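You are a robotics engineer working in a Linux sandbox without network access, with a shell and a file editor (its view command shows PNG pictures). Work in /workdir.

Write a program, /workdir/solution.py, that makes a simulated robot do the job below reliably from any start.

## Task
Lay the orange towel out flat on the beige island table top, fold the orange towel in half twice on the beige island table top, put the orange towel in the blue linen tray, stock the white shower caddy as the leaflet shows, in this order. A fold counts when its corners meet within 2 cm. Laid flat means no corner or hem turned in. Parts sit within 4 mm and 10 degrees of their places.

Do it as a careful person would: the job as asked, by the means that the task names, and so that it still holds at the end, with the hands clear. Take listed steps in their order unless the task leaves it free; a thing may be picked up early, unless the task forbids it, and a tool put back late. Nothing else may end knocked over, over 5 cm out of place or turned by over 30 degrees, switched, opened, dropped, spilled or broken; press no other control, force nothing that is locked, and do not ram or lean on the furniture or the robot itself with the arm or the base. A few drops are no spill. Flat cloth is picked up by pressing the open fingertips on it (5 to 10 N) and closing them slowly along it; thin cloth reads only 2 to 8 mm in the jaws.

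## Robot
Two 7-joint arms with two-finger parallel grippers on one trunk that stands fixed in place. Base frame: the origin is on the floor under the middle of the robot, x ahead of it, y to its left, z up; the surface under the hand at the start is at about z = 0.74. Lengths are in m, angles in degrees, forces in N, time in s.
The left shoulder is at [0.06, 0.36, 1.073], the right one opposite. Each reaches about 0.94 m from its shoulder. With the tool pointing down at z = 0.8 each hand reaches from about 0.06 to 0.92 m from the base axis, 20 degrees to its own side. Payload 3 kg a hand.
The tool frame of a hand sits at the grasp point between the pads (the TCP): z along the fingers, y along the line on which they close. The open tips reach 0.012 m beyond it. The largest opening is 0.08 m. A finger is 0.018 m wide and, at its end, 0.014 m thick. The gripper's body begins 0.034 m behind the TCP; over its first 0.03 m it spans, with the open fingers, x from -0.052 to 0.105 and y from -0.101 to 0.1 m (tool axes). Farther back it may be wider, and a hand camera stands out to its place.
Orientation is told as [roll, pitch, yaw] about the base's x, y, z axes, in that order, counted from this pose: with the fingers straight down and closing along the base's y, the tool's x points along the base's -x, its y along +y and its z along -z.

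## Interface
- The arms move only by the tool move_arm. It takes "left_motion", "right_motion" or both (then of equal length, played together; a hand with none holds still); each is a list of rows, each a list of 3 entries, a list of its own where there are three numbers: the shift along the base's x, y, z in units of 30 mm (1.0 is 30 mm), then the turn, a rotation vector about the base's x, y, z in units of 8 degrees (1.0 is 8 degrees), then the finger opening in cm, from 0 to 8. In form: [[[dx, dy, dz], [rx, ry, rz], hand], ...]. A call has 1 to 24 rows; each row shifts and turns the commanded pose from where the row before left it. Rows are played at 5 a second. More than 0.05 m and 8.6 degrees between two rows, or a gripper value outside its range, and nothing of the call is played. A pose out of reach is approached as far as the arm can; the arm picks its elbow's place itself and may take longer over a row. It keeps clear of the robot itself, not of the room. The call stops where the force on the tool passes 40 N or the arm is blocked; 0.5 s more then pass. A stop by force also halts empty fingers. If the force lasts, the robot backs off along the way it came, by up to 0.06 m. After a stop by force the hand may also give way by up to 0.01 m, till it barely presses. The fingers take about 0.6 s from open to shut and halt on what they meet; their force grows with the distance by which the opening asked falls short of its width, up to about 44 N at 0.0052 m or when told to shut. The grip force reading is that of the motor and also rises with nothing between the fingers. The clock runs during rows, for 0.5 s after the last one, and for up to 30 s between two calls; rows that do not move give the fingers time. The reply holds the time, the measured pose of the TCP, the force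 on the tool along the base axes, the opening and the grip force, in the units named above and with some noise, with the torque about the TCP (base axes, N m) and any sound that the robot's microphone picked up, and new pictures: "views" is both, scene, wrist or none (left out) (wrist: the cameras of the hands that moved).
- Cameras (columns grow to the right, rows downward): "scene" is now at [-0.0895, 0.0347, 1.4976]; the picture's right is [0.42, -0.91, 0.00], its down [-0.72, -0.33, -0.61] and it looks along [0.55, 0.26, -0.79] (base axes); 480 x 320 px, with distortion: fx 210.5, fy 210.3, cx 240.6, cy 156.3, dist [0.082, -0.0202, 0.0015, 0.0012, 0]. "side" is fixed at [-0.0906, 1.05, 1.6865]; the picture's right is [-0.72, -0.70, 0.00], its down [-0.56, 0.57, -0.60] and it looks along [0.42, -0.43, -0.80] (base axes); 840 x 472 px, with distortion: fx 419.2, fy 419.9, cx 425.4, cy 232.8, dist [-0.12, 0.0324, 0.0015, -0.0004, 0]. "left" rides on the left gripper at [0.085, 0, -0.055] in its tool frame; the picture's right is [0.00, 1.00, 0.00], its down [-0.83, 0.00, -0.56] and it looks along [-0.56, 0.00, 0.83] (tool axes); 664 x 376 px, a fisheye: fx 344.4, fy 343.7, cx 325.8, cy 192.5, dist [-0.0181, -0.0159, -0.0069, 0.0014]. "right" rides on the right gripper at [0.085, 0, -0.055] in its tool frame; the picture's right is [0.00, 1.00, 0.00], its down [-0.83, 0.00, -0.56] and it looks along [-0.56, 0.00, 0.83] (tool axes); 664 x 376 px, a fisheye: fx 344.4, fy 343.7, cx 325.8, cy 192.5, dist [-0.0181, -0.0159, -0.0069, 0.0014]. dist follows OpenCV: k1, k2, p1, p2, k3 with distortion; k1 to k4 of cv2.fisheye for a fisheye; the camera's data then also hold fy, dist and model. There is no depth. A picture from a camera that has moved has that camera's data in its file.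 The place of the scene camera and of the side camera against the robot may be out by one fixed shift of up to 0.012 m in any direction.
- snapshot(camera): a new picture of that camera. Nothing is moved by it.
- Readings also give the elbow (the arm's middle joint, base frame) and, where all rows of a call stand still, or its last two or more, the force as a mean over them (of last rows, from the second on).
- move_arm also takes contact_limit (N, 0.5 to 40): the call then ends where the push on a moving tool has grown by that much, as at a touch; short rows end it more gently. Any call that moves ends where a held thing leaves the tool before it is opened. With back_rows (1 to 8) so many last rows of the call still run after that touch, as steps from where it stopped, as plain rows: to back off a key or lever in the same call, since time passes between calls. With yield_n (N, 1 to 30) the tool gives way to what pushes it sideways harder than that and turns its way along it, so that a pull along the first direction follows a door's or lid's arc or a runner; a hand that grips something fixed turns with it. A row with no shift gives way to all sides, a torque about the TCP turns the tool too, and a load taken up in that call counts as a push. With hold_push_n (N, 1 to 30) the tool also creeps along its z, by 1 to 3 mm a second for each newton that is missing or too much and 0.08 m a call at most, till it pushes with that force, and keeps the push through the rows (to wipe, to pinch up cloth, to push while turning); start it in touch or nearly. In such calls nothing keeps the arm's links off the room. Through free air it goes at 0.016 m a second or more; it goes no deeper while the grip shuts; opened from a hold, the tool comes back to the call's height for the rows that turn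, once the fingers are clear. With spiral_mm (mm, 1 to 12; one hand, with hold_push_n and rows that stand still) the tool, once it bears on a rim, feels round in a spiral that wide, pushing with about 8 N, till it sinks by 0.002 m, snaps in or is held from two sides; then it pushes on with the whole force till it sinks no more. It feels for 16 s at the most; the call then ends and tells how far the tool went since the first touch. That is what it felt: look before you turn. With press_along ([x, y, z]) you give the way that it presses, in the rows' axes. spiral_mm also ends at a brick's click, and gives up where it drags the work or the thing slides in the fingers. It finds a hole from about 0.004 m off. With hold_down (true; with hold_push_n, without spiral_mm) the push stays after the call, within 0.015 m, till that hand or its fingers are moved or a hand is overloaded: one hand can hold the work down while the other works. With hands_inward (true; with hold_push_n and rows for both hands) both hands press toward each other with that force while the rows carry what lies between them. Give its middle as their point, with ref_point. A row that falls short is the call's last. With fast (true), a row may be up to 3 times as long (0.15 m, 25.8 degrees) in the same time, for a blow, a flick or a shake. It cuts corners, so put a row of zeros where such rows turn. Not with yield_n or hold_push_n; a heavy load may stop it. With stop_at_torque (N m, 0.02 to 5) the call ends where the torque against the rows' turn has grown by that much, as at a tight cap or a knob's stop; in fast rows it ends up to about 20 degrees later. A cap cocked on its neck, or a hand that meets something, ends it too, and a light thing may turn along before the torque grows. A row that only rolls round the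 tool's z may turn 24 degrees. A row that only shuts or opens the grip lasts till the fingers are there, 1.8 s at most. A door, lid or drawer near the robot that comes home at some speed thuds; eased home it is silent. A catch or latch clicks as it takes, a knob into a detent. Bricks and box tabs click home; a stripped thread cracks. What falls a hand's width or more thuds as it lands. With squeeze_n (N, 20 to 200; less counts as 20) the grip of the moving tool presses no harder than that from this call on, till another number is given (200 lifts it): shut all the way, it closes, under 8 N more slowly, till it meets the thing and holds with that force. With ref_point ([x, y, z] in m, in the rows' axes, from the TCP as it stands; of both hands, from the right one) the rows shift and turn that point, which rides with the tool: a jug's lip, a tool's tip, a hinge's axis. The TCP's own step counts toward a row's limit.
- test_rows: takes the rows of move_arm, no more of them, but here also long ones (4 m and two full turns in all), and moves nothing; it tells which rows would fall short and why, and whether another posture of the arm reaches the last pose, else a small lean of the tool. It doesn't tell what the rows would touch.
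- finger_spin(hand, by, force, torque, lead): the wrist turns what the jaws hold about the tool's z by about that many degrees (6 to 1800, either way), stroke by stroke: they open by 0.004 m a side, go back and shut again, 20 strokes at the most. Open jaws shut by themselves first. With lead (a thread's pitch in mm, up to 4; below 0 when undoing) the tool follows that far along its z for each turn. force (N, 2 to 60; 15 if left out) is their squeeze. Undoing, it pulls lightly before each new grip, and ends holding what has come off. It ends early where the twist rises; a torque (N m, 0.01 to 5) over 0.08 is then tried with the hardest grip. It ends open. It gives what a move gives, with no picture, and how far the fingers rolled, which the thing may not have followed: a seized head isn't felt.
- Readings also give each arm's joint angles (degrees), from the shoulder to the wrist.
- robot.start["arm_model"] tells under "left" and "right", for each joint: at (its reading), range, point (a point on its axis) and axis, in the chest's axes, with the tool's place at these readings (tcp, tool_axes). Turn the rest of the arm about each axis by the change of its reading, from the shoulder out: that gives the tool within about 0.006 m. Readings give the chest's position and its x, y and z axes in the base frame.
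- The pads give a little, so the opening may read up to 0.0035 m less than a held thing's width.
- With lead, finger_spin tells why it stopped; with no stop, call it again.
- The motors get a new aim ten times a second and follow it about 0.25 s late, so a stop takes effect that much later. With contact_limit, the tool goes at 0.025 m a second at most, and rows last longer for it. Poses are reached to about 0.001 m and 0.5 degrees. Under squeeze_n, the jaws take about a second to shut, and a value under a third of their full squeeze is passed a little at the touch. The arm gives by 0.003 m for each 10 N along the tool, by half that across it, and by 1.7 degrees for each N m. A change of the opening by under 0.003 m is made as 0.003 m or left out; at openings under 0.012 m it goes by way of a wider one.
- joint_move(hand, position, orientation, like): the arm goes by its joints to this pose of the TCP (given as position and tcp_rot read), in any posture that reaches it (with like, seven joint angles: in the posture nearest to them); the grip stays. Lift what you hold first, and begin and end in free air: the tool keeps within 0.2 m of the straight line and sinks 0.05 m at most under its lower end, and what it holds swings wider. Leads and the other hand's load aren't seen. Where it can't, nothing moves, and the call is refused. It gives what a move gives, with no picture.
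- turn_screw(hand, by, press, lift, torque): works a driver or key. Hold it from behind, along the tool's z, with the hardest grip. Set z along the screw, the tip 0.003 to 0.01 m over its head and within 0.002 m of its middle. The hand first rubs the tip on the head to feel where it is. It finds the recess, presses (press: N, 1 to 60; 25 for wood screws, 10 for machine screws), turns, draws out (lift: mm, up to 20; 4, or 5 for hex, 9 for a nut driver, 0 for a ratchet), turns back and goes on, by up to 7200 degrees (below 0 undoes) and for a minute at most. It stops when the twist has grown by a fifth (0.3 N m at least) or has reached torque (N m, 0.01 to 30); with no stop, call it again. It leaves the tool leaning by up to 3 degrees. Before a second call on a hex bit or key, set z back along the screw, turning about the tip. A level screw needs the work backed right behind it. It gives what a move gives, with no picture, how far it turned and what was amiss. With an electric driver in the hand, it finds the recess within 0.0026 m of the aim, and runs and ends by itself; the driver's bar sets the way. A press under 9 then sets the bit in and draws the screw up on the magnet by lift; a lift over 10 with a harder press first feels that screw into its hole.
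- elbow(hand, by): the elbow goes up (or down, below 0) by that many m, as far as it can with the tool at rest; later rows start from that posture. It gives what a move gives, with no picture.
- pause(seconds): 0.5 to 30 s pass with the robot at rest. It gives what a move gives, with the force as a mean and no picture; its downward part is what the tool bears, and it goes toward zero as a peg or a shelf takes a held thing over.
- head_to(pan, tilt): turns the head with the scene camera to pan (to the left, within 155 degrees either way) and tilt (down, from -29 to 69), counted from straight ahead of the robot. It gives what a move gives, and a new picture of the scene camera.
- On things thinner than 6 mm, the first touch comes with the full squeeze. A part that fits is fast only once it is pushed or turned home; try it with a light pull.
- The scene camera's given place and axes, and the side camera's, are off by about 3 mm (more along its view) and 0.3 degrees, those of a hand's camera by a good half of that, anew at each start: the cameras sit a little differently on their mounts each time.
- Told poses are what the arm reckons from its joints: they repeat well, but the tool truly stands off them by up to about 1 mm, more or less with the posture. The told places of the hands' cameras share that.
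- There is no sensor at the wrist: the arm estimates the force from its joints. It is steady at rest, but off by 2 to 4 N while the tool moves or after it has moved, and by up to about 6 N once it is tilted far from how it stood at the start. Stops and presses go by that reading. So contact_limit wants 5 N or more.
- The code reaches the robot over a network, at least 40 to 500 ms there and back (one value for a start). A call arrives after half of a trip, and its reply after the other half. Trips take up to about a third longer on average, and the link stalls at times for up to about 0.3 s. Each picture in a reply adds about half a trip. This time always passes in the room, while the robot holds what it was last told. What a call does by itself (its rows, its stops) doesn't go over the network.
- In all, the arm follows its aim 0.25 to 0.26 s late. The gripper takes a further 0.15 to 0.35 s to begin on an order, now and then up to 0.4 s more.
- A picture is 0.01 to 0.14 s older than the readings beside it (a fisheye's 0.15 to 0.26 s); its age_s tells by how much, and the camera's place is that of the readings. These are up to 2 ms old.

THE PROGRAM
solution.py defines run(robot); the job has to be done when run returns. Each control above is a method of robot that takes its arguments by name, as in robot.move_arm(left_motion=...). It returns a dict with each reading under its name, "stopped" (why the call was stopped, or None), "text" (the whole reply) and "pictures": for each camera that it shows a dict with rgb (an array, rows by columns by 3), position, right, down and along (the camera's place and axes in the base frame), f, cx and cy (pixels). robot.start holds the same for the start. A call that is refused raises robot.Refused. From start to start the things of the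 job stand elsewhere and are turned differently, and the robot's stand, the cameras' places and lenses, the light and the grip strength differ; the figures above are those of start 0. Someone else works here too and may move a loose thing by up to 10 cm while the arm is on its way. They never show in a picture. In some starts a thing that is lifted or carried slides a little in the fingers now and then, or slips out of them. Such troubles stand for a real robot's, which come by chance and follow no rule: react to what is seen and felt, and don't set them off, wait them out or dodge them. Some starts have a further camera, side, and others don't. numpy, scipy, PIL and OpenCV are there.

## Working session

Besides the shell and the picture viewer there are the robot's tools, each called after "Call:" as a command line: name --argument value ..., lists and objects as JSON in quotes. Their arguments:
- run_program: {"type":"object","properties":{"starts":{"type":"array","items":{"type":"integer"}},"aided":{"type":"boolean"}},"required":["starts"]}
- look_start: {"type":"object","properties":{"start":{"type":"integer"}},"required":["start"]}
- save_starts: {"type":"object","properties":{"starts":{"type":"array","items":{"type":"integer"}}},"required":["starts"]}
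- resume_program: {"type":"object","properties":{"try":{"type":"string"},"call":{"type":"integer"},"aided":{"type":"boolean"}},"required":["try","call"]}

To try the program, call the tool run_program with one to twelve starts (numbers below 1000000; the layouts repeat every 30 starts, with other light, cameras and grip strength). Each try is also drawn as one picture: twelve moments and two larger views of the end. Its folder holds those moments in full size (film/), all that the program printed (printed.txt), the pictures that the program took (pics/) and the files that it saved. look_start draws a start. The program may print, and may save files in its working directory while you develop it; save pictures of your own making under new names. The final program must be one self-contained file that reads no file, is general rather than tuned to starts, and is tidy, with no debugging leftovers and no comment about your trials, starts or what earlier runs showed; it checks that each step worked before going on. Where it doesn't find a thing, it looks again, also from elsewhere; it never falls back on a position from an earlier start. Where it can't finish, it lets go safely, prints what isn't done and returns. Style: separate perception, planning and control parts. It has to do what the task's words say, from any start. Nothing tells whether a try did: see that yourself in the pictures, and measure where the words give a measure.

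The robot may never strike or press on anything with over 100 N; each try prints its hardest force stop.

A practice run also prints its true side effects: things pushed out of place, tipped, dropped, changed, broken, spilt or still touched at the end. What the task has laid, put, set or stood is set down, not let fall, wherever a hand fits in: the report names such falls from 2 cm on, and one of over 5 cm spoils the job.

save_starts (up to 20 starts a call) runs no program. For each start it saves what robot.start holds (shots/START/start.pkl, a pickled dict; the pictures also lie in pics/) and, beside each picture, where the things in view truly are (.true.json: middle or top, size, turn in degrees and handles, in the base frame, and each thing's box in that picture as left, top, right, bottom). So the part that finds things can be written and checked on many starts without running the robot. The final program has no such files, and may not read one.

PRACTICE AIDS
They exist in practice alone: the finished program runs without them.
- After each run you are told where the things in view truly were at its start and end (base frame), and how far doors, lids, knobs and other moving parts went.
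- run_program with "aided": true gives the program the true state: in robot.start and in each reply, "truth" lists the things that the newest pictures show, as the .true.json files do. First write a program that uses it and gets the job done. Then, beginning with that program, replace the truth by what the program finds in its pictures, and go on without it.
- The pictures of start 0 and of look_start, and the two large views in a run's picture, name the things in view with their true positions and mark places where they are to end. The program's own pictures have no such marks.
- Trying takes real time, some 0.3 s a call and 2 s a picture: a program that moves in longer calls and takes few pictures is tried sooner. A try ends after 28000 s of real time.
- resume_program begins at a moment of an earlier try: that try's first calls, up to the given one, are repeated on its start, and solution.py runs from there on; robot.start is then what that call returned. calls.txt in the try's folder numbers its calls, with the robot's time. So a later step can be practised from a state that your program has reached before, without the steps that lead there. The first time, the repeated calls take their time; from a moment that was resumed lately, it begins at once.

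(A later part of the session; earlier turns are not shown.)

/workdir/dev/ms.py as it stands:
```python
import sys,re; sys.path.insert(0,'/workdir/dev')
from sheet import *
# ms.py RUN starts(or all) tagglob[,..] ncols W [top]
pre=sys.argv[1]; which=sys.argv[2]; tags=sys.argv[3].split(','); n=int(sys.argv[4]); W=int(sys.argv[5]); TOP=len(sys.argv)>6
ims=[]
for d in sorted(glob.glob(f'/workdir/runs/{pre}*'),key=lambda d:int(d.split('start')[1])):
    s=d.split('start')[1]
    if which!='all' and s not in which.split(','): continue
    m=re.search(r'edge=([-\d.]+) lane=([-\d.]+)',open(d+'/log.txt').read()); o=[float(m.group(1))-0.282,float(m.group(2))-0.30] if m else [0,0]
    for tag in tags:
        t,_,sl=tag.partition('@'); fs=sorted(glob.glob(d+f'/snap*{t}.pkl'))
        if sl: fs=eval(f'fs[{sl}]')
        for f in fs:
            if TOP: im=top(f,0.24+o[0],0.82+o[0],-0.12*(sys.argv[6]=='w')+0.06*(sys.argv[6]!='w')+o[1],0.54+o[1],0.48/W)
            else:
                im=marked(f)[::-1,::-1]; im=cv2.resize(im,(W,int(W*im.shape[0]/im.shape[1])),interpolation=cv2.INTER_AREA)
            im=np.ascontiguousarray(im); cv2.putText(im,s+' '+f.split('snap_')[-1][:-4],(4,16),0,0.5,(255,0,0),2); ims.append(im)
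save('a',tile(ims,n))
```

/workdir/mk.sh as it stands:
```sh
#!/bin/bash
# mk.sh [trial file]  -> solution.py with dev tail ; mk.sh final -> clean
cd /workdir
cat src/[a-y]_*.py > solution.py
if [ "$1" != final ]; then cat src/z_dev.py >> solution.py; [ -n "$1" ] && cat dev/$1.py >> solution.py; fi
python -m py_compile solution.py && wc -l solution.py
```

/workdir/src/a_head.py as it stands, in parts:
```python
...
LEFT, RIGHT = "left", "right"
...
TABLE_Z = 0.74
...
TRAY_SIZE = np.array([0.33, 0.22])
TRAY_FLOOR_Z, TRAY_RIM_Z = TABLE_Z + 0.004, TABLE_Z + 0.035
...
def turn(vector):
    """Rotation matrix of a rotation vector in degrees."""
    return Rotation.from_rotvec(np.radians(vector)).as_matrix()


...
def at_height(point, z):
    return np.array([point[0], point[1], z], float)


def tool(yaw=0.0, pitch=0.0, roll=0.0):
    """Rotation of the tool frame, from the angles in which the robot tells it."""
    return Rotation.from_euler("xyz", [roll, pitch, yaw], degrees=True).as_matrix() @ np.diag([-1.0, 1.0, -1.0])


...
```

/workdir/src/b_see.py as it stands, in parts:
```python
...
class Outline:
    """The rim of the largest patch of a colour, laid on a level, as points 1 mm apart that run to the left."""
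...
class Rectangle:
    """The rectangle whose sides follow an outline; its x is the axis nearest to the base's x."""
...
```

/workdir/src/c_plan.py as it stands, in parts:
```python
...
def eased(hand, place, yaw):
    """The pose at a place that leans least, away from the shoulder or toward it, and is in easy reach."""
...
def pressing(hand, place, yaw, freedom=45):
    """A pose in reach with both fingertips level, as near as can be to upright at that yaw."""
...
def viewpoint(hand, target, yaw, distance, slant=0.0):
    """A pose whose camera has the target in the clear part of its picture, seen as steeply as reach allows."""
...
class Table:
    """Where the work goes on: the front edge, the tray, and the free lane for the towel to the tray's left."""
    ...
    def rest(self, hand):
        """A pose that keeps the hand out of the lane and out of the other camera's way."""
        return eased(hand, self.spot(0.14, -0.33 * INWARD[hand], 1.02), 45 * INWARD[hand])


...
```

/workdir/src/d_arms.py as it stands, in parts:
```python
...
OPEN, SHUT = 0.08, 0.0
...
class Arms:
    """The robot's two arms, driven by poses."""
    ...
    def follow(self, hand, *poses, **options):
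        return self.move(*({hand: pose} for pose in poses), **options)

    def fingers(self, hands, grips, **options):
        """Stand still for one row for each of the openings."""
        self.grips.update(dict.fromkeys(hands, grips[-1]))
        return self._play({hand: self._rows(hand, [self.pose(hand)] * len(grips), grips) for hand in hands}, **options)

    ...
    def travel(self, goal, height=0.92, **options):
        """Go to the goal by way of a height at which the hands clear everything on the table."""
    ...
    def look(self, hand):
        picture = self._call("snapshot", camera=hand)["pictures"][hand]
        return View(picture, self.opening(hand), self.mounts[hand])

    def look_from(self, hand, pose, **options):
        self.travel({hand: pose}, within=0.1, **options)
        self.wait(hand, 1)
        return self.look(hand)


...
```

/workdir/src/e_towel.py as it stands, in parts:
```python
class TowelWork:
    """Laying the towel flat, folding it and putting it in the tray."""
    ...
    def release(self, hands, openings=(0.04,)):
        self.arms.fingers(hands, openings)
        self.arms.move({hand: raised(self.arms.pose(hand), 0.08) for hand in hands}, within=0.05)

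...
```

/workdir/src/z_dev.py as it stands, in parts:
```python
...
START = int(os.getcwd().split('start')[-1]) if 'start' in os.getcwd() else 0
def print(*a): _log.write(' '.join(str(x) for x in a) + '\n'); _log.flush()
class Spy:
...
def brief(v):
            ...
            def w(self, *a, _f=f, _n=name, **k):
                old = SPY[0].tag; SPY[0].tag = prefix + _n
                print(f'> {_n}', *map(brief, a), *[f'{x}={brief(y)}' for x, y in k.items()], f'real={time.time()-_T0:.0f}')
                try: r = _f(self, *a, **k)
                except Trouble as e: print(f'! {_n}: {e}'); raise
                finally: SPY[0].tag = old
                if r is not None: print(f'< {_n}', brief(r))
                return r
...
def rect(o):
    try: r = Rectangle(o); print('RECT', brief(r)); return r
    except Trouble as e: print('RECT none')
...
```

```bash
cd /workdir && for s in 34 72; do awk '/^> put_in_tray/{f=1} f{print} /^> gather/{if(f)exit}' runs/034_start$s/log.txt | cut -c1-210 | head -32; done
```

```text
> put_in_tray Rect(mid=[0.461 0.337] yaw=-1.7 size=[157.631 241.461] ext=[160.45 245.85] gaps=[ 8.246  1.989 10.783  1.942] bulge=7.4 whole=True) real=631
  90 t=189 m  l: [0.4231, 0.6796, 1.0204] [0.2, 0.2, -45.0] F[-1.1, -0.7, -0.5] o=0.0799 j=[-22, -8, -19, 135, -3, 52, -84] 
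> pinch {right: P([0.4588, 0.2496, 0.75] z=[0.0, 0.0, -1.0] x=178.3)} layers=4 opening=0.0800 real=635
  91 t=192 m  r: [0.4574, 0.2495, 0.8316] [-0.1, 0.0, -1.4] F[1.2, 0.2, 1.1] o=0.0799 j=[61, 49, -6, 81, 6, 51, 55] 
  92 t=193 m  r: [0.4594, 0.2501, 0.7719] [-0.1, 0.0, -1.9] F[0.1, -1.1, 2.1] o=0.0799 j=[61, 56, -5, 78, 6, 47, 56] 
  93 t=198 m {'hold_push_n': 20} r: [0.4606, 0.2556, 0.7628] [1.4, -0.1, -1.9] F[-1.1, 2.9, 20.6] o=0.0166 j=[60, 57, -5, 77, 6, 45, 55] 
  94 t=204 m  r: [0.3167, 0.0579, 1.0059] [-1.7, 0.2, 89.3] F[1.3, -0.5, -0.7] o=0.0119 j=[52, -5, 7, 135, -1, 49, -30] 
  95 t=205 m  r: [0.2642, 0.0584, 1.0054] [-1.5, 0.3, 89.7] F[0.6, -0.7, -1.2] o=0.0119 j=[54, -9, 10, 140, 0, 49, -26] 
  96 t=210 m  r: [0.606, 0.0631, 0.8163] [-0.2, -0.1, 89.7] F[-1.0, -0.7, -0.1] o=0.0119 j=[37, 44, 1, 93, -1, 43, -51] 
  97 t=211 m  r: [0.5703, 0.0645, 0.7751] [-0.7, -0.2, 90.0] F[3.7, -2.1, 14.6] o=0.0122 j=[38, 44, 1, 99, -2, 36, -49] 
> release [right] [0.0200, 0.0400, 0.0600, 0.0800] real=731
  98 t=216 m  r: [0.5709, 0.0655, 0.7791] [-0.5, 0.0, 90.2] F[-0.5, -1.4, -0.8] o=0.0799 j=[38, 44, 1, 99, -2, 37, -49] 
  99 t=217 m  r: [0.5669, 0.0632, 0.8458] [-0.1, 0.3, 89.6] F[0.5, -0.2, -0.8] o=0.0799 j=[38, 36, 2, 102, -2, 43, -48] 
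> measure [0.491 0.064 0.775] [0.241 0.158] layers=6 real=753
> look [0.491 0.064 0.775] 0.3600 0.7540 real=753
  100 t=223 m  l: [0.4719, 0.1869, 1.0274] [3.5, 16.5, -77.4] F[-3.1, -1.1, 0.3] o=0.0799 j=[78, -14, -48, 135, -27, 67, -33] r: [0.4595, 0.0302, 0.9956] [0.5, 0.0, 56.5] F[-1.0, -0.4, 0.0] o=0.0799 j=[44, 7, 1
    TEXT left hand out of reach, approached as far as the arm can: row 14 (row 14: the arm would meet the other arm; short by 0.01 m and 1.0 degrees)
! look: the left hand fell short of its goal
! measure: the left hand fell short of its goal
! put_in_tray: the left hand fell short of its goal
Beginning again with the towel: the left hand fell short of its goal
> gather real=762
> put_in_tray Rect(mid=[0.462 0.286] yaw=-0.5 size=[159.19  243.271] ext=[161.631 246.908] gaps=[9.165 3.68  7.058 2.917] bulge=7.7 whole=True) real=620
  90 t=181 m  l: [0.4221, 0.6326, 1.0199] [-0.4, -0.4, -45.2] F[2.7, 0.3, -1.5] o=0.0799 j=[-5, -14, -32, 140, -9, 53, -75] 
> pinch {right: P([0.461, 0.1975, 0.75] z=[0.0, 0.0, -1.0] x=179.5)} layers=4 opening=0.0800 real=623
  91 t=184 m  r: [0.4621, 0.1973, 0.8322] [0.2, 0.0, -0.6] F[1.6, 3.2, 2.1] o=0.0799 j=[64, 42, -12, 94, 11, 45, 48] 
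  92 t=185 m  r: [0.4599, 0.1977, 0.772] [0.0, 0.1, -0.6] F[0.1, 2.4, 2.0] o=0.0799 j=[63, 49, -10, 92, 12, 40, 48] 
  93 t=188 m {'hold_push_n': 20} r: [0.4617, 0.2032, 0.7625] [1.0, -0.8, -0.5] F[0.6, 5.9, 19.5] o=0.0135 j=[63, 50, -10, 91, 12, 38, 48] 
  94 t=190 m {'hold_push_n': 6} r: [0.4611, 0.198, 0.7635] [0.9, -0.2, -0.7] F[1.7, -0.6, 8.2] o=0.0799 j=[63, 50, -10, 92, 12, 38, 48] 
  95 t=191 m  r: [0.46, 0.1967, 0.778] [0.2, -0.1, -0.7] F[1.0, -0.2, 0.0] o=0.0799 j=[63, 48, -10, 93, 12, 40, 48] 
  96 t=192 m  r: [0.4605, 0.1981, 0.7729] [-0.2, 0.0, -0.4] F[0.3, 2.0, 0.3] o=0.0799 j=[63, 49, -10, 92, 11, 41, 48] 
  97 t=196 m {'hold_push_n': 23} r: [0.4631, 0.2031, 0.7619] [1.0, -0.6, -0.4] F[-0.3, 5.6, 23.8] o=0.0119 j=[63, 50, -9, 91, 12, 38, 48] 
  98 t=198 m {'hold_push_n': 6} r: [0.4626, 0.1992, 0.7633] [0.7, 0.0, -0.3] F[-0.7, -0.3, 9.9] o=0.0797 j=[62, 50, -9, 92, 12, 39, 48] 
  99 t=199 m  r: [0.4612, 0.1979, 0.7781] [-0.3, -0.1, -0.3] F[-0.4, 1.6, 0.0] o=0.0799 j=[63, 48, -10, 92, 11, 41, 48] 
  100 t=200 m  r: [0.4609, 0.1972, 0.7715] [0.1, 0.2, -0.4] F[0.1, 3.0, 1.5] o=0.0799 j=[62, 49, -9, 92, 11, 40, 48] 
  101 t=204 m {'hold_push_n': 26} r: [0.463, 0.205, 0.7616] [1.6, -0.5, -0.7] F[-1.8, 6.3, 26.7] o=0.0124 j=[62, 51, -9, 91, 12, 38, 48] 
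  102 t=206 m {'hold_push_n': 6} r: [0.4622, 0.1983, 0.7637] [0.9, 0.0, -0.6] F[0.2, 0.7, 8.8] o=0.0799 j=[62, 50, -9, 92, 12, 39, 48] 
  103 t=207 m  r: [0.4606, 0.1967, 0.7792] [0.3, 0.2, -0.6] F[-0.2, 0.4, 0.3] o=0.0799 j=[62, 48, -9, 93, 11, 40, 48] 
! pinch: the fingers did not get hold of the cloth
! put_in_tray: the fingers did not get hold of the cloth
Beginning again with the towel: the fingers did not get hold of the cloth
> gather real=726
```

```bash
cd /workdir && cat > dev/f2.py <<'E'
import sys,glob,re,pickle,numpy as np
np.set_printoptions(precision=0,suppress=True,linewidth=200)
for d in sorted(glob.glob(f'/workdir/runs/{sys.argv[1]}_*'),key=lambda d:int(d.split('start')[1])):
    L=open(d+'/log.txt').read().split('\n'); cur=None; tr=None; s=d.split('start')[1]
    for l in L:
        m=re.match(r'> (fold|turn_quarter|put_in_tray)',l)
        if m: cur=m.group(1)[:4]+('2' if 'layers=2' in l else '')
        m=re.search(r'(\d+) snap \w+ \w+ (\[\[.*\]\]) ([\d.]+) ([\d.]+)',l)
        if m: tr=np.array(eval(m.group(2)))*1000; n=m.group(1)
        if re.match(r'< measure',l) and cur in sys.argv[2].split(','):
            o=tr[np.argsort(tr[:,2])]; print(s,n,cur,np.argsort(tr[:,2]),(o-[*o[0,:2],740]).astype(int).tolist())
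        if cur=='put_' and 'hold_push_n\': 2' in l or cur=='put_' and re.search(r'm  r: \[0\.\d+, -?0\.\d+, 1\.0',l): print('    ',re.search(r'o=\S+',l).group(0),end='')
    print()
E
python dev/f2.py 034 fold2 | grep -v '^$'; python dev/ms.py 034 34,57,66,70,72,78,82 '_look@-4:' 8 230 t; ls runs/034_start72/ | tr '\n' ' '; cat dev/e24.py | head -30
```

```text
34 89 fold2 [0 3 2 1] [[0, 0, 3], [-9, -4, 9], [-12, 1, 14], [0, -7, 19]]
     o=0.0166     o=0.0119     o=0.0119
57 132 fold2 [0 3 2 1] [[0, 0, 3], [-9, 0, 10], [-14, 7, 13], [2, -1, 19]]
     o=0.0151     o=0.0116     o=0.0116
66 155 fold2 [0 3 2 1] [[0, 0, 3], [-11, -3, 10], [-15, 1, 14], [-3, -7, 17]]
     o=0.0164     o=0.0125     o=0.0125
70 152 fold2 [0 3 2 1] [[0, 0, 4], [-9, -1, 10], [-12, 5, 13], [-1, -4, 17]]
     o=0.0141     o=0.0117     o=0.0108
72 89 fold2 [0 3 2 1] [[0, 0, 3], [-13, 4, 9], [-12, -2, 14], [0, -8, 19]]
     o=0.0135     o=0.0119     o=0.0124
75 89 fold2 [0 3 2 1] [[0, 0, 3], [-12, 0, 9], [-18, 4, 11], [-4, -4, 19]]
     o=0.0151     o=0.0113     o=0.0113
76 89 fold2 [0 3 2 1] [[0, 0, 3], [-11, -3, 9], [-15, 1, 13], [-5, -4, 18]]
     o=0.0108     o=0.012     o=0.0116
78 120 fold2 [2 1 0 3] [[0, 0, 3], [-10, -2, 7], [-11, -3, 13], [17, -16, 23]]
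     o=0.012     o=0.012     o=0.0114
82 212 fold2 [0 3 1 2] [[0, 0, 3], [29, -6, 3], [-5, 6, 6], [11, -5, 20]]
     o=0.0138     o=0.0131     o=0.0125
calls.txt film film.png log.txt pics printed.txt snap_003_right_.pkl snap_006_right_.pkl snap_008_left_look.pkl snap_017_right_take_lowest_corner.pkl snap_021_right_take_lowest_corner.pkl snap_035_left_take_short_hem.pkl snap_053_left_look.pkl snap_060_left_look.pkl snap_071_left_look.pkl snap_078_left_look.pkl snap_089_left_look.pkl snap_113_left_look.pkl snap_130_left_look.pkl solution.py def run(robot):
    b=X(robot); print('off [0 0]')
    rep=lambda t,**k: report(b,t,order=(0,1,2,3),**k)
    rep('start'); c=b.corners()
    b.go(left=([0.42,0.55,1.05],rpy(0,0,-30),8),right=([0.45,0.25,0.98],rpy(0,15,0),8)); b.snap(Rr,'beforeT')
    w=8; R=rpy(0,0,0)
    p=[c[:,0].mean()+0.075,0.15+0.036]
    b.go(right=[([*p,0.86],R,w),([*p,0.79],R,w),([*p,0.775],R,w)])
    b.still([Rr],[w,w,w,w,0,0],hold_push_n=18); b.say('pinch',Rr); b.snap(Rr,'pinch')
    R=rpy(0,0,90)
    b.go(right=[([p[0],p[1]+0.02,0.86],rpy(0,0,0)),([p[0],p[1]+0.08,1.03],rpy(0,0,0)),([0.28,0.015,1.03],R)],step=0.03); rep('hang'); b.snap('side','hang'); b.snap(Rr,'hang')
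    b.go(right=[([0.265,0.015,0.86],R),([0.30,0.015,0.83],R),([0.42,0.015,0.825],R)],step=0.025); b.snap(Rr,'half')
    b.go(right=[([0.595,0.015,0.815],R),([0.59,0.015,0.80],R),([0.565,0.015,0.772],R)],step=0.025); rep('in'); b.snap(Rr,'in')
    b.still([Rr],[0,0,0,0,0,w,w],hold_push_n=6); b.say('opened',Rr); b.snap(Rr,'opened')
    b.go(right=[([0.565,0.015,0.85],R,8),([0.49,0.015,1.0],rpy(0,15,0),8)]); rep('free'); b.snap(Rr,'endT')
    b.go(right=[([0.49,0.10,0.92],rpy(0,0,-45),8),([0.49,0.05,0.86],rpy(0,0,-60),8)]);b.snap(Rr,'end')
```

View /workdir/tmp/a.png

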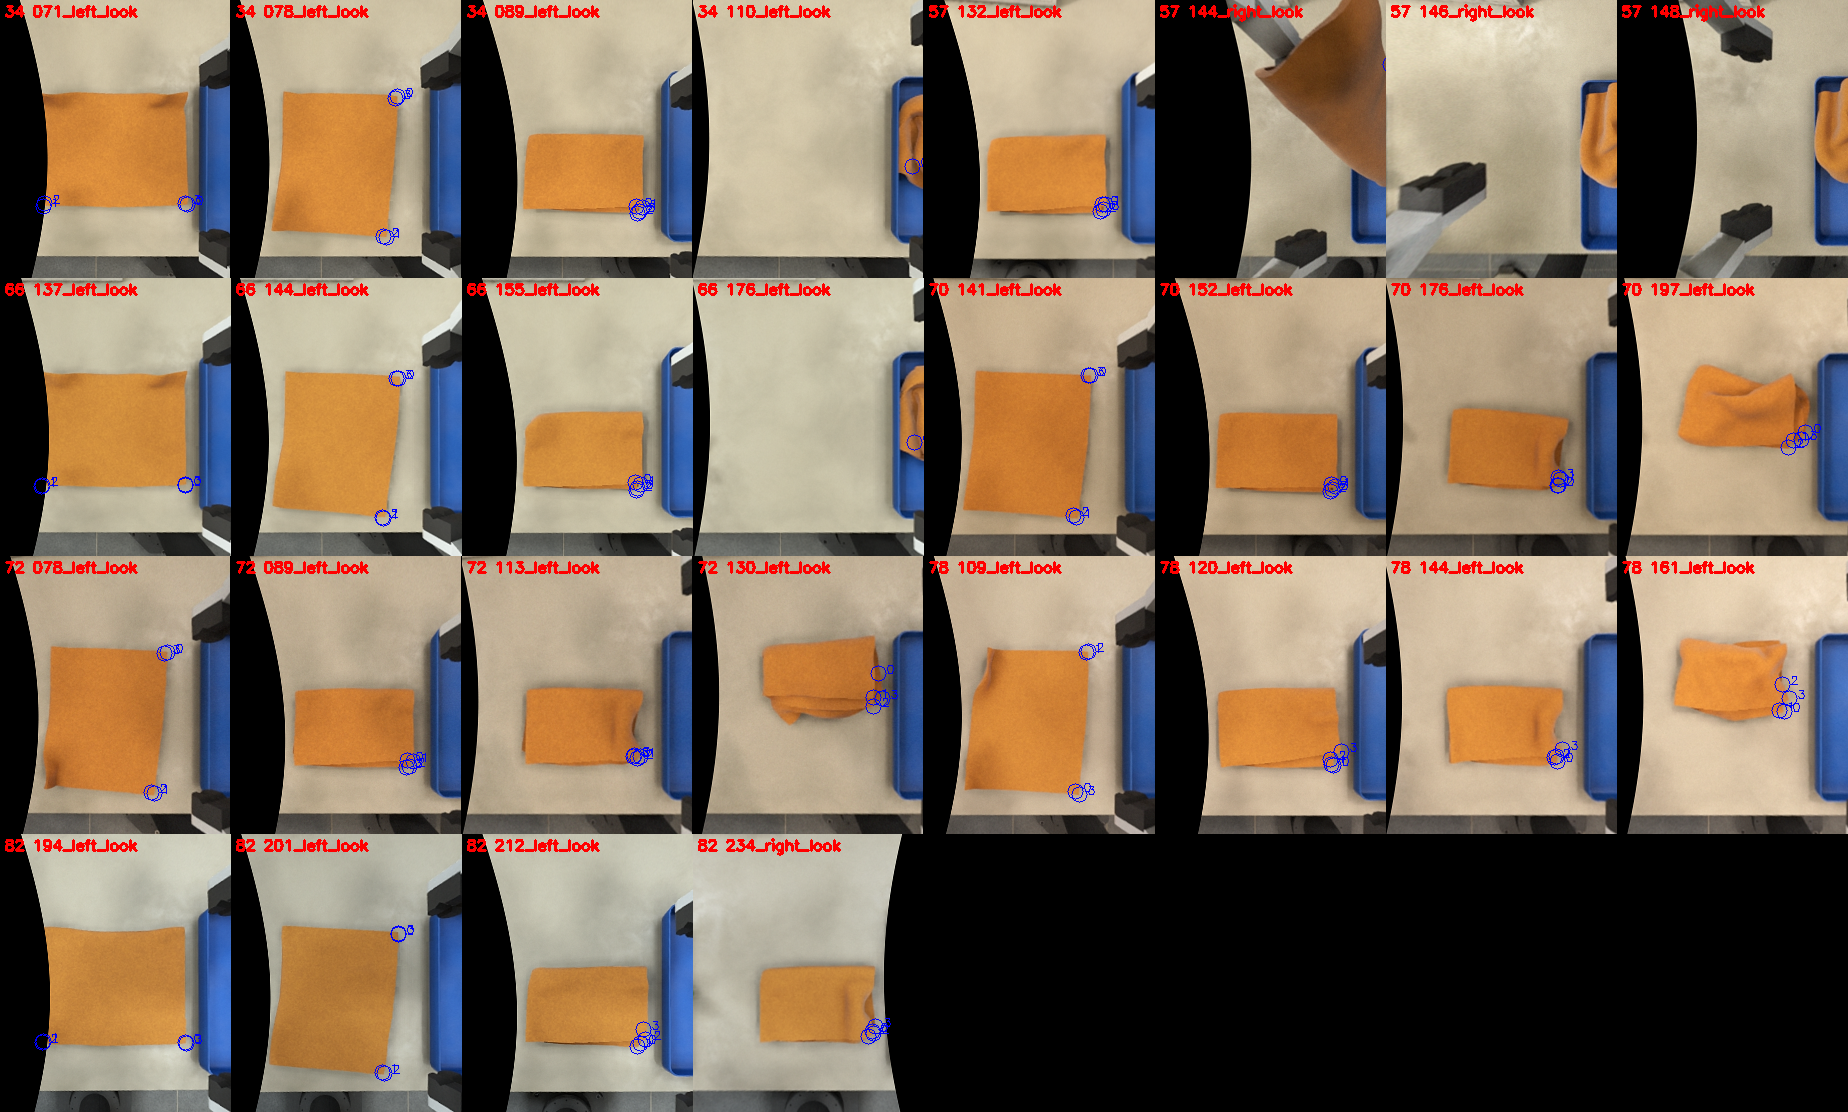

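```bash
cd /workdir && cat > dev/x5.py <<'E'
import re
def known_table(run='034'):
    m = re.search(r'edge=([-\d.]+) lane=([-\d.]+) Rect\(mid=\[ *([-\d.]+) +([-\d.]+) *\]', open(f'/workdir/runs/{run}_start{START}/log.txt').read())
    edge, lane, x, y = map(float, m.groups())
    tray = Rectangle.__new__(Rectangle); tray.middle = np.array([x, y, TRAY_RIM_Z]); tray.rotation = np.eye(3); tray.yaw = 0; tray.size = TRAY_SIZE
    tray.corners = tray.middle + np.array([[a*0.164, b*0.109, 0] for a, b in ((-1,-1),(1,-1),(1,1),(-1,1))])
    return Table(edge, tray)
def trial(robot):
    arms = Arms(robot); table = known_table(); w = TowelWork(arms, table); tray = table.tray
    stack = Rectangle(Outline(arms.look(LEFT), 'orange', TABLE_Z + 0.01)); print(brief(stack))
    inward = stack.rotation[:, 1]
    inside, dyaw, roll, push = VAR[START]
    grip = stack.middle - inward * (stack.size[1] / 2 - inside)
    R = turn(roll * X) @ pressing(RIGHT, grip, stack.yaw + dyaw, 0)[1]
    p = at_height(grip, 0.772)
    arms.travel({LEFT: table.rest(LEFT), RIGHT: (p + Z * 0.06, R)}, grip=OPEN, height=0.88)
    arms.follow(RIGHT, (p + Z * 0.012, R), (p, R))
    arms.fingers([RIGHT], [OPEN] * 5 + [SHUT] * 2, hold_push_n=push)
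    SPY[0].tag = 'T'; arms.look(RIGHT)
    def over_tray(ahead, z): return eased(RIGHT, at_height(tray.middle + X * ahead, z), 90 + dyaw)
    arms.follow(RIGHT, (at_height(grip + inward * 0.03, 0.86), R), eased(RIGHT, at_height(grip + inward * 0.08, 1.02), stack.yaw + dyaw), step=0.03)
    arms.look(RIGHT); arms.look(LEFT)
    arms.follow(RIGHT, over_tray(-0.12, 1.02), over_tray(-0.225, 1.02), step=0.03)
    e = 0.033 - inside if not dyaw else 0
    arms.follow(RIGHT, *(over_tray(*each) for each in ((-0.225, 0.86), (-0.19, 0.83), (-0.07, 0.825), (0.115 + e, 0.815))), step=0.025)
    arms.look(RIGHT)
    arms.follow(RIGHT, *(over_tray(*each) for each in ((0.11 + e, 0.80), (0.08 + e, 0.778), (0.075 + e, 0.767))), step=0.015)
    w.release([RIGHT], [0.02, 0.04, 0.06, OPEN])
    rect(Outline(arms.look_from(RIGHT, viewpoint(RIGHT, at_height(tray.middle, 0.75), 90, 0.3)), 'orange', 0.755))
VAR = {72: (0.054, 0, 0, 22), 75: (0.025, 90, 0, 22), 76: (0.03, 0, 9, 18)}
E
./mk.sh x5
```

```text
1423 solution.py
```

Call:
resume_program --try "034_start72" --call 89 --aided true

```text
start 72: the program ran to its end; ended at 209 s after 17 calls; force stops 0; side effects: none; picture: runs/035_start72/film.png
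truly, at the start (base frame, m): orange towel middle [0.525, 0.355, 0.763], its own corners [[0.516, 0.32, 0.742], [0.643, 0.256, 0.752], [0.635, 0.3, 0.773], [0.398, 0.368, 0.743]], 24% lying open; beige island table top top [0.674, 0.485, 0.74], turned -90.0 degrees; blue linen tray top [0.49, 0.015, 0.744], turned -90.0 degrees; green shampoo bottle middle [0.463, 0.575, 0.797], turned 26.0 degrees; blue shower gel bottle middle [0.407, 0.805, 0.797], turned 135.0 degrees; orange lotion bottle middle [0.409, 0.719, 0.797], turned 89.0 degrees; purple deodorant bottle middle [0.47, 0.665, 0.787], turned -29.0 degrees; pink soap bar middle [0.288, 0.803, 0.751], turned 86.0 degrees; yellow nail brush middle [0.352, 0.594, 0.773], turned -143.0 degrees; shower stock board middle [0.475, 0.685, 0.745], turned -90.0 degrees; blue linen tray middle [0.49, 0.015, 0.757], turned -90.0 degrees; white shower caddy middle [0.561, 0.7, 0.767], turned -90.0 degrees
truly, at the end (base frame, m): orange towel middle [0.53, 0.013, 0.761], its own corners [[0.591, -0.046, 0.747], [0.632, -0.04, 0.747], [0.615, -0.058, 0.747], [0.606, -0.055, 0.747]], 23% lying open; beige island table top top [0.674, 0.485, 0.74], turned -90.0 degrees; blue linen tray top [0.49, 0.015, 0.744], turned -90.0 degrees; green shampoo bottle middle [0.463, 0.575, 0.797], turned 26.0 degrees; blue shower gel bottle middle [0.407, 0.805, 0.797], turned 135.0 degrees; orange lotion bottle middle [0.409, 0.719, 0.797], turned 89.0 degrees; purple deodorant bottle middle [0.47, 0.665, 0.787], turned -29.0 degrees; pink soap bar middle [0.288, 0.803, 0.751], turned 86.0 degrees; yellow nail brush middle [0.352, 0.594, 0.773], turned -143.0 degrees; blue linen tray middle [0.49, 0.015, 0.757], turned -90.0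 degrees; shower stock board middle [0.475, 0.685, 0.745], turned -90.0 degrees; white shower caddy middle [0.561, 0.7, 0.767], turned -90.0 degrees
```

Call:
resume_program --try "034_start76" --call 89 --aided true

```text
start 76: the program ran to its end; ended at 239 s after 17 calls; force stops 0; side effects: none; picture: runs/036_start76/film.png
truly, at the start (base frame, m): orange towel middle [0.525, 0.355, 0.763], its own corners [[0.516, 0.32, 0.742], [0.643, 0.256, 0.752], [0.635, 0.3, 0.773], [0.398, 0.368, 0.743]], 24% lying open; beige island table top top [0.674, 0.485, 0.74], turned -90.0 degrees; blue linen tray top [0.49, 0.015, 0.744], turned -90.0 degrees; green shampoo bottle middle [0.432, 0.558, 0.797], turned 152.0 degrees; blue shower gel bottle middle [0.465, 0.805, 0.797], turned -69.0 degrees; orange lotion bottle middle [0.46, 0.71, 0.797], turned -121.0 degrees; purple deodorant bottle middle [0.507, 0.565, 0.787], turned -83.0 degrees; pink soap bar middle [0.346, 0.766, 0.773], turned 95.0 degrees; yellow nail brush middle [0.381, 0.655, 0.773], turned 15.0 degrees; blue linen tray middle [0.49, 0.015, 0.757], turned -90.0 degrees; shower stock board middle [0.475, 0.685, 0.745], turned -90.0 degrees; white shower caddy middle [0.561, 0.7, 0.767], turned -90.0 degrees
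truly, at the end (base frame, m): orange towel middle [0.546, 0.018, 0.76], its own corners [[0.649, -0.042, 0.753], [0.634, -0.05, 0.771], [0.621, -0.064, 0.765], [0.649, -0.055, 0.768]], 25% lying open; beige island table top top [0.674, 0.485, 0.74], turned -90.0 degrees; blue linen tray top [0.49, 0.015, 0.744], turned -90.0 degrees; green shampoo bottle middle [0.432, 0.558, 0.797], turned 152.0 degrees; blue shower gel bottle middle [0.465, 0.805, 0.797], turned -69.0 degrees; orange lotion bottle middle [0.46, 0.71, 0.797], turned -121.0 degrees; purple deodorant bottle middle [0.507, 0.565, 0.787], turned -83.0 degrees; pink soap bar middle [0.346, 0.766, 0.773], turned 95.0 degrees; yellow nail brush middle [0.381, 0.655, 0.773], turned 15.0 degrees; blue linen tray middle [0.49, 0.015, 0.757], turned -90.0 degrees; shower stock board middle [0.475, 0.685, 0.745], turned -90.0 degrees; white shower caddy middle [0.561, 0.7, 0.767], turned -90.0 degrees
```

```bash
cd /workdir; ls -d runs/03[5-9]*; for d in runs/03[56]*; do echo $d; cut -c1-170 $d/log.txt | sed 's/ j=.*//' ; done
```

```text
runs/035_start72
runs/036_start76
runs/035_start72
  1 snap left  [[0.393, 0.174, 0.743], [0.393, 0.166, 0.759], [0.381, 0.172, 0.754], [0.38, 0.178, 0.749]] 0.28 0.77
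Rect(mid=[0.461 0.285] yaw=-0.7 size=[159.056 243.536] ext=[161.772 247.99 ] gaps=[8.661 3.647 7.14  3.439] bulge=7.6 whole=True)
  2 t=182 m  l: [0.4212, 0.6325, 1.0202] [-0.1, 0.0, -45.2] F[1.4, 1.7, -0.9] o=0.0799
  3 t=183 m  r: [0.4603, 0.2165, 0.7715] [0.1, 0.0, -0.9] F[0.7, 2.7, 2.5] o=0.0799
  4 t=187 m {'hold_push_n': 22} r: [0.4623, 0.2212, 0.7632] [0.7, -0.3, -0.8] F[-1.0, 2.1, 21.8] o=0.0173
  5 snap right T [[0.402, 0.194, 0.743], [0.405, 0.181, 0.758], [0.391, 0.186, 0.759], [0.392, 0.191, 0.755]] 0.21 0.788
  6 t=190 m  r: [0.4589, 0.2916, 1.0057] [-0.8, 0.2, -0.8] F[-1.0, 2.0, -0.5] o=0.0162
  7 snap right T [[0.396, 0.274, 0.978], [0.397, 0.259, 0.998], [0.385, 0.263, 0.997], [0.385, 0.267, 0.993]] 0.09 1.029
  8 snap left T [[0.396, 0.275, 0.978], [0.397, 0.259, 0.999], [0.385, 0.264, 0.998], [0.385, 0.268, 0.994]] 0.09 1.03
  9 t=194 m  r: [0.2651, 0.0158, 1.0205] [0.0, 0.1, 89.4] F[1.8, 2.1, 0.5] o=0.0159
  10 t=199 m  r: [0.5835, 0.0166, 0.8164] [0.0, 0.2, 90.4] F[-1.4, 3.3, 0.6] o=0.0159
  11 snap right T [[0.602, -0.048, 0.783], [0.616, -0.044, 0.807], [0.612, -0.057, 0.806], [0.609, -0.056, 0.801]] 0.2 0.839
  12 t=201 m  r: [0.5483, 0.018, 0.7774] [-0.7, -0.7, 90.5] F[3.1, 2.1, 19.4] o=0.0157
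> release [right] [0.0200, 0.0400, 0.0600, 0.0800] real=523
  13 t=205 m  r: [0.5484, 0.0198, 0.7829] [-0.9, -1.0, 91.1] F[0.1, 0.6, 0.8] o=0.0797
  14 t=206 m  r: [0.5447, 0.0157, 0.8465] [0.1, -0.1, 90.2] F[1.4, 2.4, 0.9] o=0.0797
  15 t=208 m  r: [0.4894, 0.0727, 0.9667] [-0.1, 23.0, 90.1] F[-1.5, 2.0, 2.2] o=0.0797
  16 t=208 m  r: [0.4897, 0.0722, 0.9667] [-0.1, 23.0, 90.1] F[-1.3, 0.9, 2.4] o=0.0797
  17 snap right T [[0.591, -0.046, 0.747], [0.632, -0.04, 0.747], [0.615, -0.058, 0.747], [0.606, -0.055, 0.747]] 0.23 0.795
RECT Rect(mid=[0.52  0.013] yaw=0.5 size=[200.788 153.644] ext=[217.847 160.697] gaps=[3.532 1.475 2.981 6.164] bulge=9.5 whole=True)
END 208.4 real=543
runs/036_start76
  1 snap left  [[0.389, 0.182, 0.743], [0.384, 0.178, 0.758], [0.374, 0.183, 0.753], [0.378, 0.179, 0.749]] 0.27 0.767
Rect(mid=[0.457 0.292] yaw=-2.4 size=[159.275 243.29 ] ext=[161.709 247.336] gaps=[ 7.989  3.239 12.411  2.45 ] bulge=8.6 whole=False)
  2 t=206 m  l: [0.4185, 0.6314, 1.0199] [0.0, 0.3, -44.8] F[1.3, 2.0, 0.3] o=0.08
  3 t=207 m  r: [0.4534, 0.2005, 0.7726] [8.9, 0.5, -2.6] F[0.0, 1.3, 1.9] o=0.08
  4 t=212 m {'hold_push_n': 18} r: [0.4555, 0.2069, 0.7624] [9.8, -0.1, -2.2] F[-0.1, 0.5, 20.5] o=0.0156
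  5 snap right T [[0.411, 0.173, 0.751], [0.398, 0.18, 0.783], [0.389, 0.178, 0.776], [0.4, 0.17, 0.77]] 0.24 0.797
  6 t=216 m  r: [0.4551, 0.2768, 1.0072] [-1.0, 0.7, -2.9] F[0.6, -1.1, -1.3] o=0.013
  7 snap right T [[0.402, 0.251, 0.996], [0.394, 0.267, 1.043], [0.384, 0.259, 1.025], [0.394, 0.253, 1.024]] 0.08 1.046
  8 snap left T [[0.402, 0.251, 0.996], [0.394, 0.267, 1.043], [0.384, 0.259, 1.024], [0.394, 0.253, 1.024]] 0.08 1.046
  9 t=221 m  r: [0.2641, 0.0157, 1.0211] [0.1, 0.1, 89.7] F[0.4, 0.4, 0.1] o=0.0124
  10 t=226 m  r: [0.6061, 0.0169, 0.8155] [0.0, -0.3, 90.2] F[1.0, 0.3, 1.7] o=0.0124
  11 snap right T [[0.636, -0.031, 0.801], [0.627, -0.043, 0.842], [0.624, -0.053, 0.83], [0.631, -0.044, 0.824]] 0.21 0.853
  12 t=229 m  r: [0.5724, 0.0172, 0.7795] [-1.4, -0.2, 90.3] F[4.1, -0.1, 22.5] o=0.0127
> release [right] [0.0200, 0.0400, 0.0600, 0.0800] real=658
  13 t=234 m  r: [0.5735, 0.0178, 0.7853] [-1.6, -0.2, 90.5] F[-0.5, 0.5, 1.5] o=0.08
  14 t=235 m  r: [0.567, 0.0159, 0.847] [-0.1, -0.2, 90.0] F[-0.3, 1.8, 1.7] o=0.08
  15 t=237 m  r: [0.4889, 0.0727, 0.9669] [0.0, 23.3, 89.9] F[-0.4, 1.4, 0.7] o=0.08
  16 t=238 m  r: [0.4899, 0.0728, 0.9666] [0.1, 23.3, 89.9] F[0.0, 1.8, 0.6] o=0.08
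  17 snap right T [[0.649, -0.042, 0.753], [0.634, -0.05, 0.771], [0.621, -0.064, 0.765], [0.649, -0.055, 0.768]] 0.25 0.794
RECT Rect(mid=[0.538 0.019] yaw=-3.0 size=[218.003 158.827] ext=[241.75  171.188] gaps=[ 1.292 12.657  5.98   8.983] bulge=22.2 whole=True)
END 238.2 real=681
```

```bash
cd /workdir && python dev/ms.py 03[56] all 'T' 5 370; ls runs/035_start72/film
```

```text
00_0s.png
01_16s.png
02_28s.png
03_48s.png
04_60s.png
05_81s.png
06_93s.png
07_113s.png
08_128s.png
09_155s.png
10_179s.png
11_209s.png
```

View /workdir/tmp/a.png

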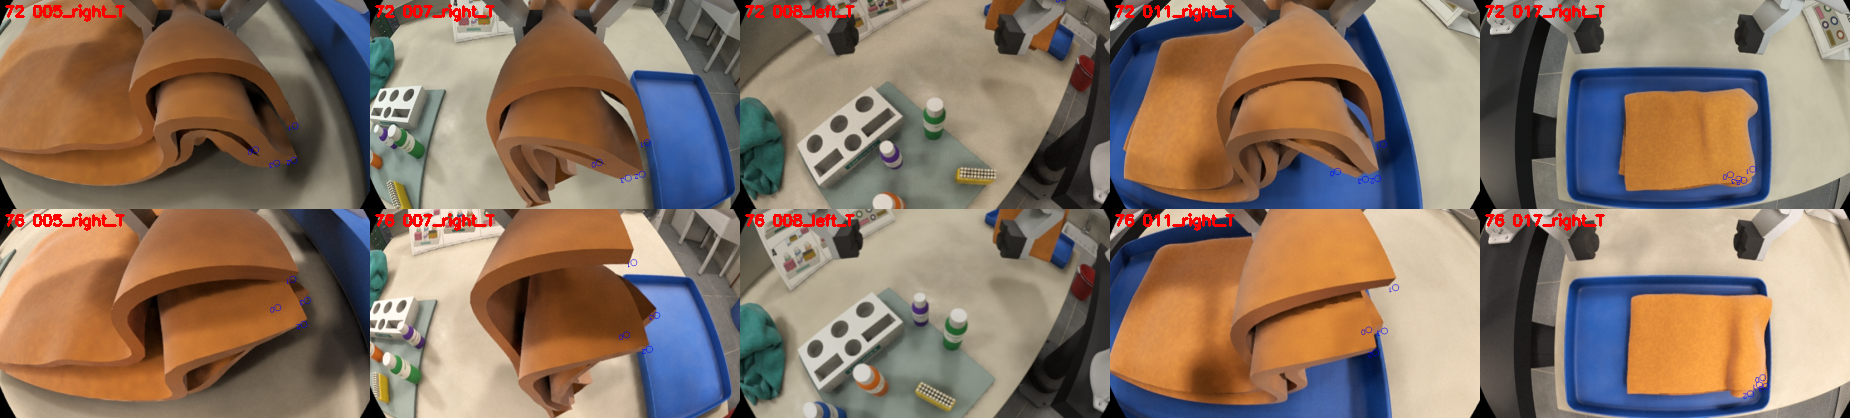

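View /workdir/runs/035_start72/film.png

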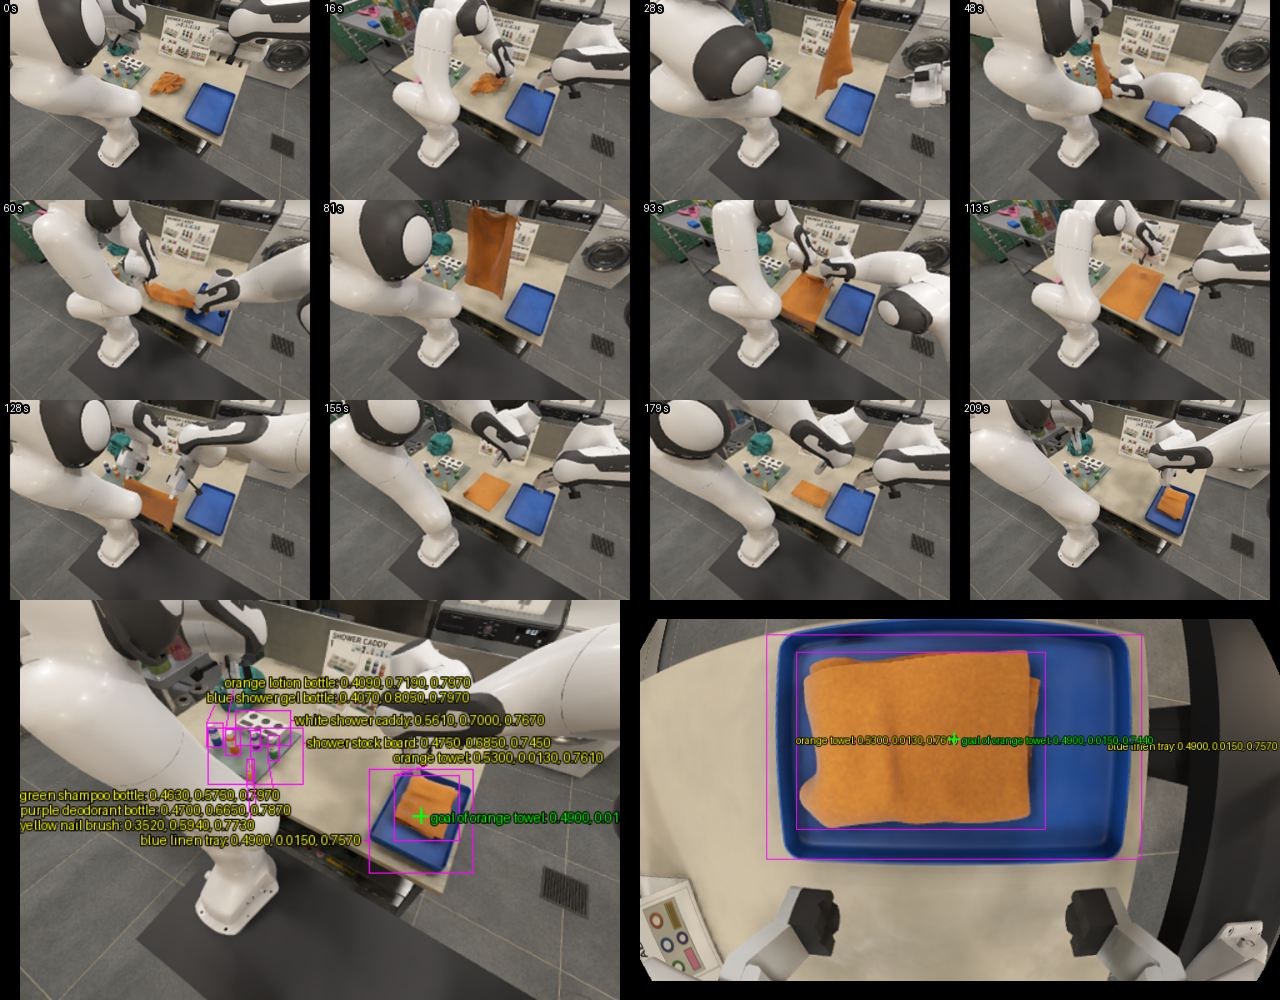

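```bash
cd /workdir && cat > dev/x5.py <<'E'
import re
def known_table(run='034'):
    m = re.search(r'edge=([-\d.]+) lane=([-\d.]+) Rect\(mid=\[ *([-\d.]+) +([-\d.]+) *\]', open(f'/workdir/runs/{run}_start{START}/log.txt').read())
    edge, lane, x, y = map(float, m.groups())
    tray = Rectangle.__new__(Rectangle); tray.middle = np.array([x, y, TRAY_RIM_Z]); tray.rotation = np.eye(3); tray.yaw = 0; tray.size = TRAY_SIZE
    tray.corners = tray.middle + np.array([[a*0.164, b*0.109, 0] for a, b in ((-1,-1),(1,-1),(1,1),(-1,1))])
    return Table(edge, tray)
def trial(robot):
    arms = Arms(robot); table = known_table(); w = TowelWork(arms, table); tray = table.tray
    stack = Rectangle(Outline(arms.look(LEFT), 'orange', TABLE_Z + 0.01)); print(brief(stack))
    inward = stack.rotation[:, 1]
    inside, dyaw, op, push, path = VAR[START]
    grip = stack.middle - inward * (stack.size[1] / 2 - inside)
    R = pressing(RIGHT, grip, stack.yaw + dyaw, 0)[1]
    p = at_height(grip, 0.772)
    arms.travel({LEFT: table.rest(LEFT), RIGHT: (p + Z * 0.06, R)}, grip=op, height=0.88)
    arms.follow(RIGHT, (p + Z * 0.012, R), (p, R))
    arms.fingers([RIGHT], [op] * 5 + [SHUT] * 2, hold_push_n=push)
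    SPY[0].tag = 'T'; arms.look(RIGHT)
    def over_tray(ahead, z, pitch=0): return at_height(tray.middle + X * ahead, z), turn(-pitch * Y) @ tool(90 + dyaw)
    arms.follow(RIGHT, (at_height(grip + inward * 0.03, 0.86), R), eased(RIGHT, at_height(grip + inward * 0.08, 1.0), stack.yaw + dyaw), over_tray(-0.12, 1.0), over_tray(-0.225, 1.0), step=0.035)
    arms.follow(RIGHT, *(over_tray(*each) for each in path[:-1]), step=0.025)
    arms.look(RIGHT)
    arms.follow(RIGHT, over_tray(*path[-1]), step=0.01)
    arms.fingers([RIGHT], [SHUT] * 3, hold_push_n=10)
    arms.look(RIGHT)
    arms.fingers([RIGHT], [0.03, 0.045, 0.06, OPEN], hold_push_n=10)
    arms.look(RIGHT)
    w.release([RIGHT], [OPEN])
    rect(Outline(arms.look_from(RIGHT, viewpoint(RIGHT, at_height(tray.middle, 0.75), 90, 0.3)), 'orange', 0.755))
VAR = {72: (0.054, 0, 0.08, 22, ((-0.225, 0.86), (-0.19, 0.83), (-0.13, 0.82), (-0.06, 0.797), (0.05, 0.792), (0.048, 0.773))),
       76: (0.025, -90, 0.07, 22, ((-0.225, 0.86, 20), (-0.19, 0.83, 30), (-0.13, 0.82, 30), (-0.06, 0.797, 30), (0.08, 0.79, 20), (0.09, 0.773, 0)))}
E
./mk.sh x5; cat > dev/rs.sh <<'E'
#!/bin/bash
for d in runs/$1_*; do echo $d; grep -E "snap|RECT|hold_push|rror|Trouble" $d/log.txt | sed 's/ j=.*//' | cut -c1-150; done
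E
chmod +x dev/rs.sh
```

```text
1425 solution.py
```

Call:
resume_program --try "034_start72" --call 89 --aided true

```text
start 72: the program ran to its end; ended at 216 s after 18 calls; force stops 0; side effects: none; picture: runs/037_start72/film.png
truly, at the start (base frame, m): orange towel middle [0.525, 0.355, 0.763], its own corners [[0.516, 0.32, 0.742], [0.643, 0.256, 0.752], [0.635, 0.3, 0.773], [0.398, 0.368, 0.743]], 24% lying open; beige island table top top [0.674, 0.485, 0.74], turned -90.0 degrees; blue linen tray top [0.49, 0.015, 0.744], turned -90.0 degrees; green shampoo bottle middle [0.463, 0.575, 0.797], turned 26.0 degrees; blue shower gel bottle middle [0.407, 0.805, 0.797], turned 135.0 degrees; orange lotion bottle middle [0.409, 0.719, 0.797], turned 89.0 degrees; purple deodorant bottle middle [0.47, 0.665, 0.787], turned -29.0 degrees; pink soap bar middle [0.288, 0.803, 0.751], turned 86.0 degrees; yellow nail brush middle [0.352, 0.594, 0.773], turned -143.0 degrees; shower stock board middle [0.475, 0.685, 0.745], turned -90.0 degrees; blue linen tray middle [0.49, 0.015, 0.757], turned -90.0 degrees; white shower caddy middle [0.561, 0.7, 0.767], turned -90.0 degrees
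truly, at the end (base frame, m): orange towel middle [0.467, 0.013, 0.756], its own corners [[0.566, -0.052, 0.747], [0.587, -0.05, 0.758], [0.574, -0.065, 0.757], [0.571, -0.064, 0.752]], 27% lying open; beige island table top top [0.674, 0.485, 0.74], turned -90.0 degrees; blue linen tray top [0.49, 0.015, 0.744], turned -90.0 degrees; green shampoo bottle middle [0.463, 0.575, 0.797], turned 26.0 degrees; blue shower gel bottle middle [0.407, 0.805, 0.797], turned 135.0 degrees; orange lotion bottle middle [0.409, 0.719, 0.797], turned 89.0 degrees; purple deodorant bottle middle [0.47, 0.665, 0.787], turned -29.0 degrees; pink soap bar middle [0.288, 0.803, 0.751], turned 86.0 degrees; yellow nail brush middle [0.352, 0.594, 0.773], turned -143.0 degrees; blue linen tray middle [0.49, 0.015, 0.757], turned -90.0 degrees; shower stock board middle [0.475, 0.685, 0.745], turned -90.0 degrees; white shower caddy middle [0.561, 0.7, 0.767], turned -90.0 degrees
```

Call:
resume_program --try "034_start76" --call 89 --aided true

```text
start 76: the program ran to its end; ended at 254 s after 20 calls; force stops 0; side effects: none; picture: runs/038_start76/film.png
truly, at the start (base frame, m): orange towel middle [0.525, 0.355, 0.763], its own corners [[0.516, 0.32, 0.742], [0.643, 0.256, 0.752], [0.635, 0.3, 0.773], [0.398, 0.368, 0.743]], 24% lying open; beige island table top top [0.674, 0.485, 0.74], turned -90.0 degrees; blue linen tray top [0.49, 0.015, 0.744], turned -90.0 degrees; green shampoo bottle middle [0.432, 0.558, 0.797], turned 152.0 degrees; blue shower gel bottle middle [0.465, 0.805, 0.797], turned -69.0 degrees; orange lotion bottle middle [0.46, 0.71, 0.797], turned -121.0 degrees; purple deodorant bottle middle [0.507, 0.565, 0.787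], turned -83.0 degrees; pink soap bar middle [0.346, 0.766, 0.773], turned 95.0 degrees; yellow nail brush middle [0.381, 0.655, 0.773], turned 15.0 degrees; blue linen tray middle [0.49, 0.015, 0.757], turned -90.0 degrees; shower stock board middle [0.475, 0.685, 0.745], turned -90.0 degrees; white shower caddy middle [0.561, 0.7, 0.767], turned -90.0 degrees
truly, at the end (base frame, m): orange towel middle [0.487, 0.024, 0.759], its own corners [[0.486, -0.066, 0.75], [0.6, -0.051, 0.753], [0.593, -0.066, 0.747], [0.578, 0.011, 0.747]], 25% lying open; beige island table top top [0.674, 0.485, 0.74], turned -90.0 degrees; blue linen tray top [0.49, 0.015, 0.744], turned -90.0 degrees; green shampoo bottle middle [0.432, 0.558, 0.797], turned 152.0 degrees; blue shower gel bottle middle [0.465, 0.805, 0.797], turned -69.0 degrees; orange lotion bottle middle [0.46, 0.71, 0.797], turned -121.0 degrees; purple deodorant bottle middle [0.507, 0.565, 0.787], turned -83.0 degrees; pink soap bar middle [0.346, 0.766, 0.773], turned 95.0 degrees; yellow nail brush middle [0.381, 0.655, 0.773], turned 15.0 degrees; blue linen tray middle [0.49, 0.015, 0.757], turned -90.0 degrees; shower stock board middle [0.475, 0.685, 0.745], turned -90.0 degrees; white shower caddy middle [0.561, 0.7, 0.767], turned -90.0 degrees
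```

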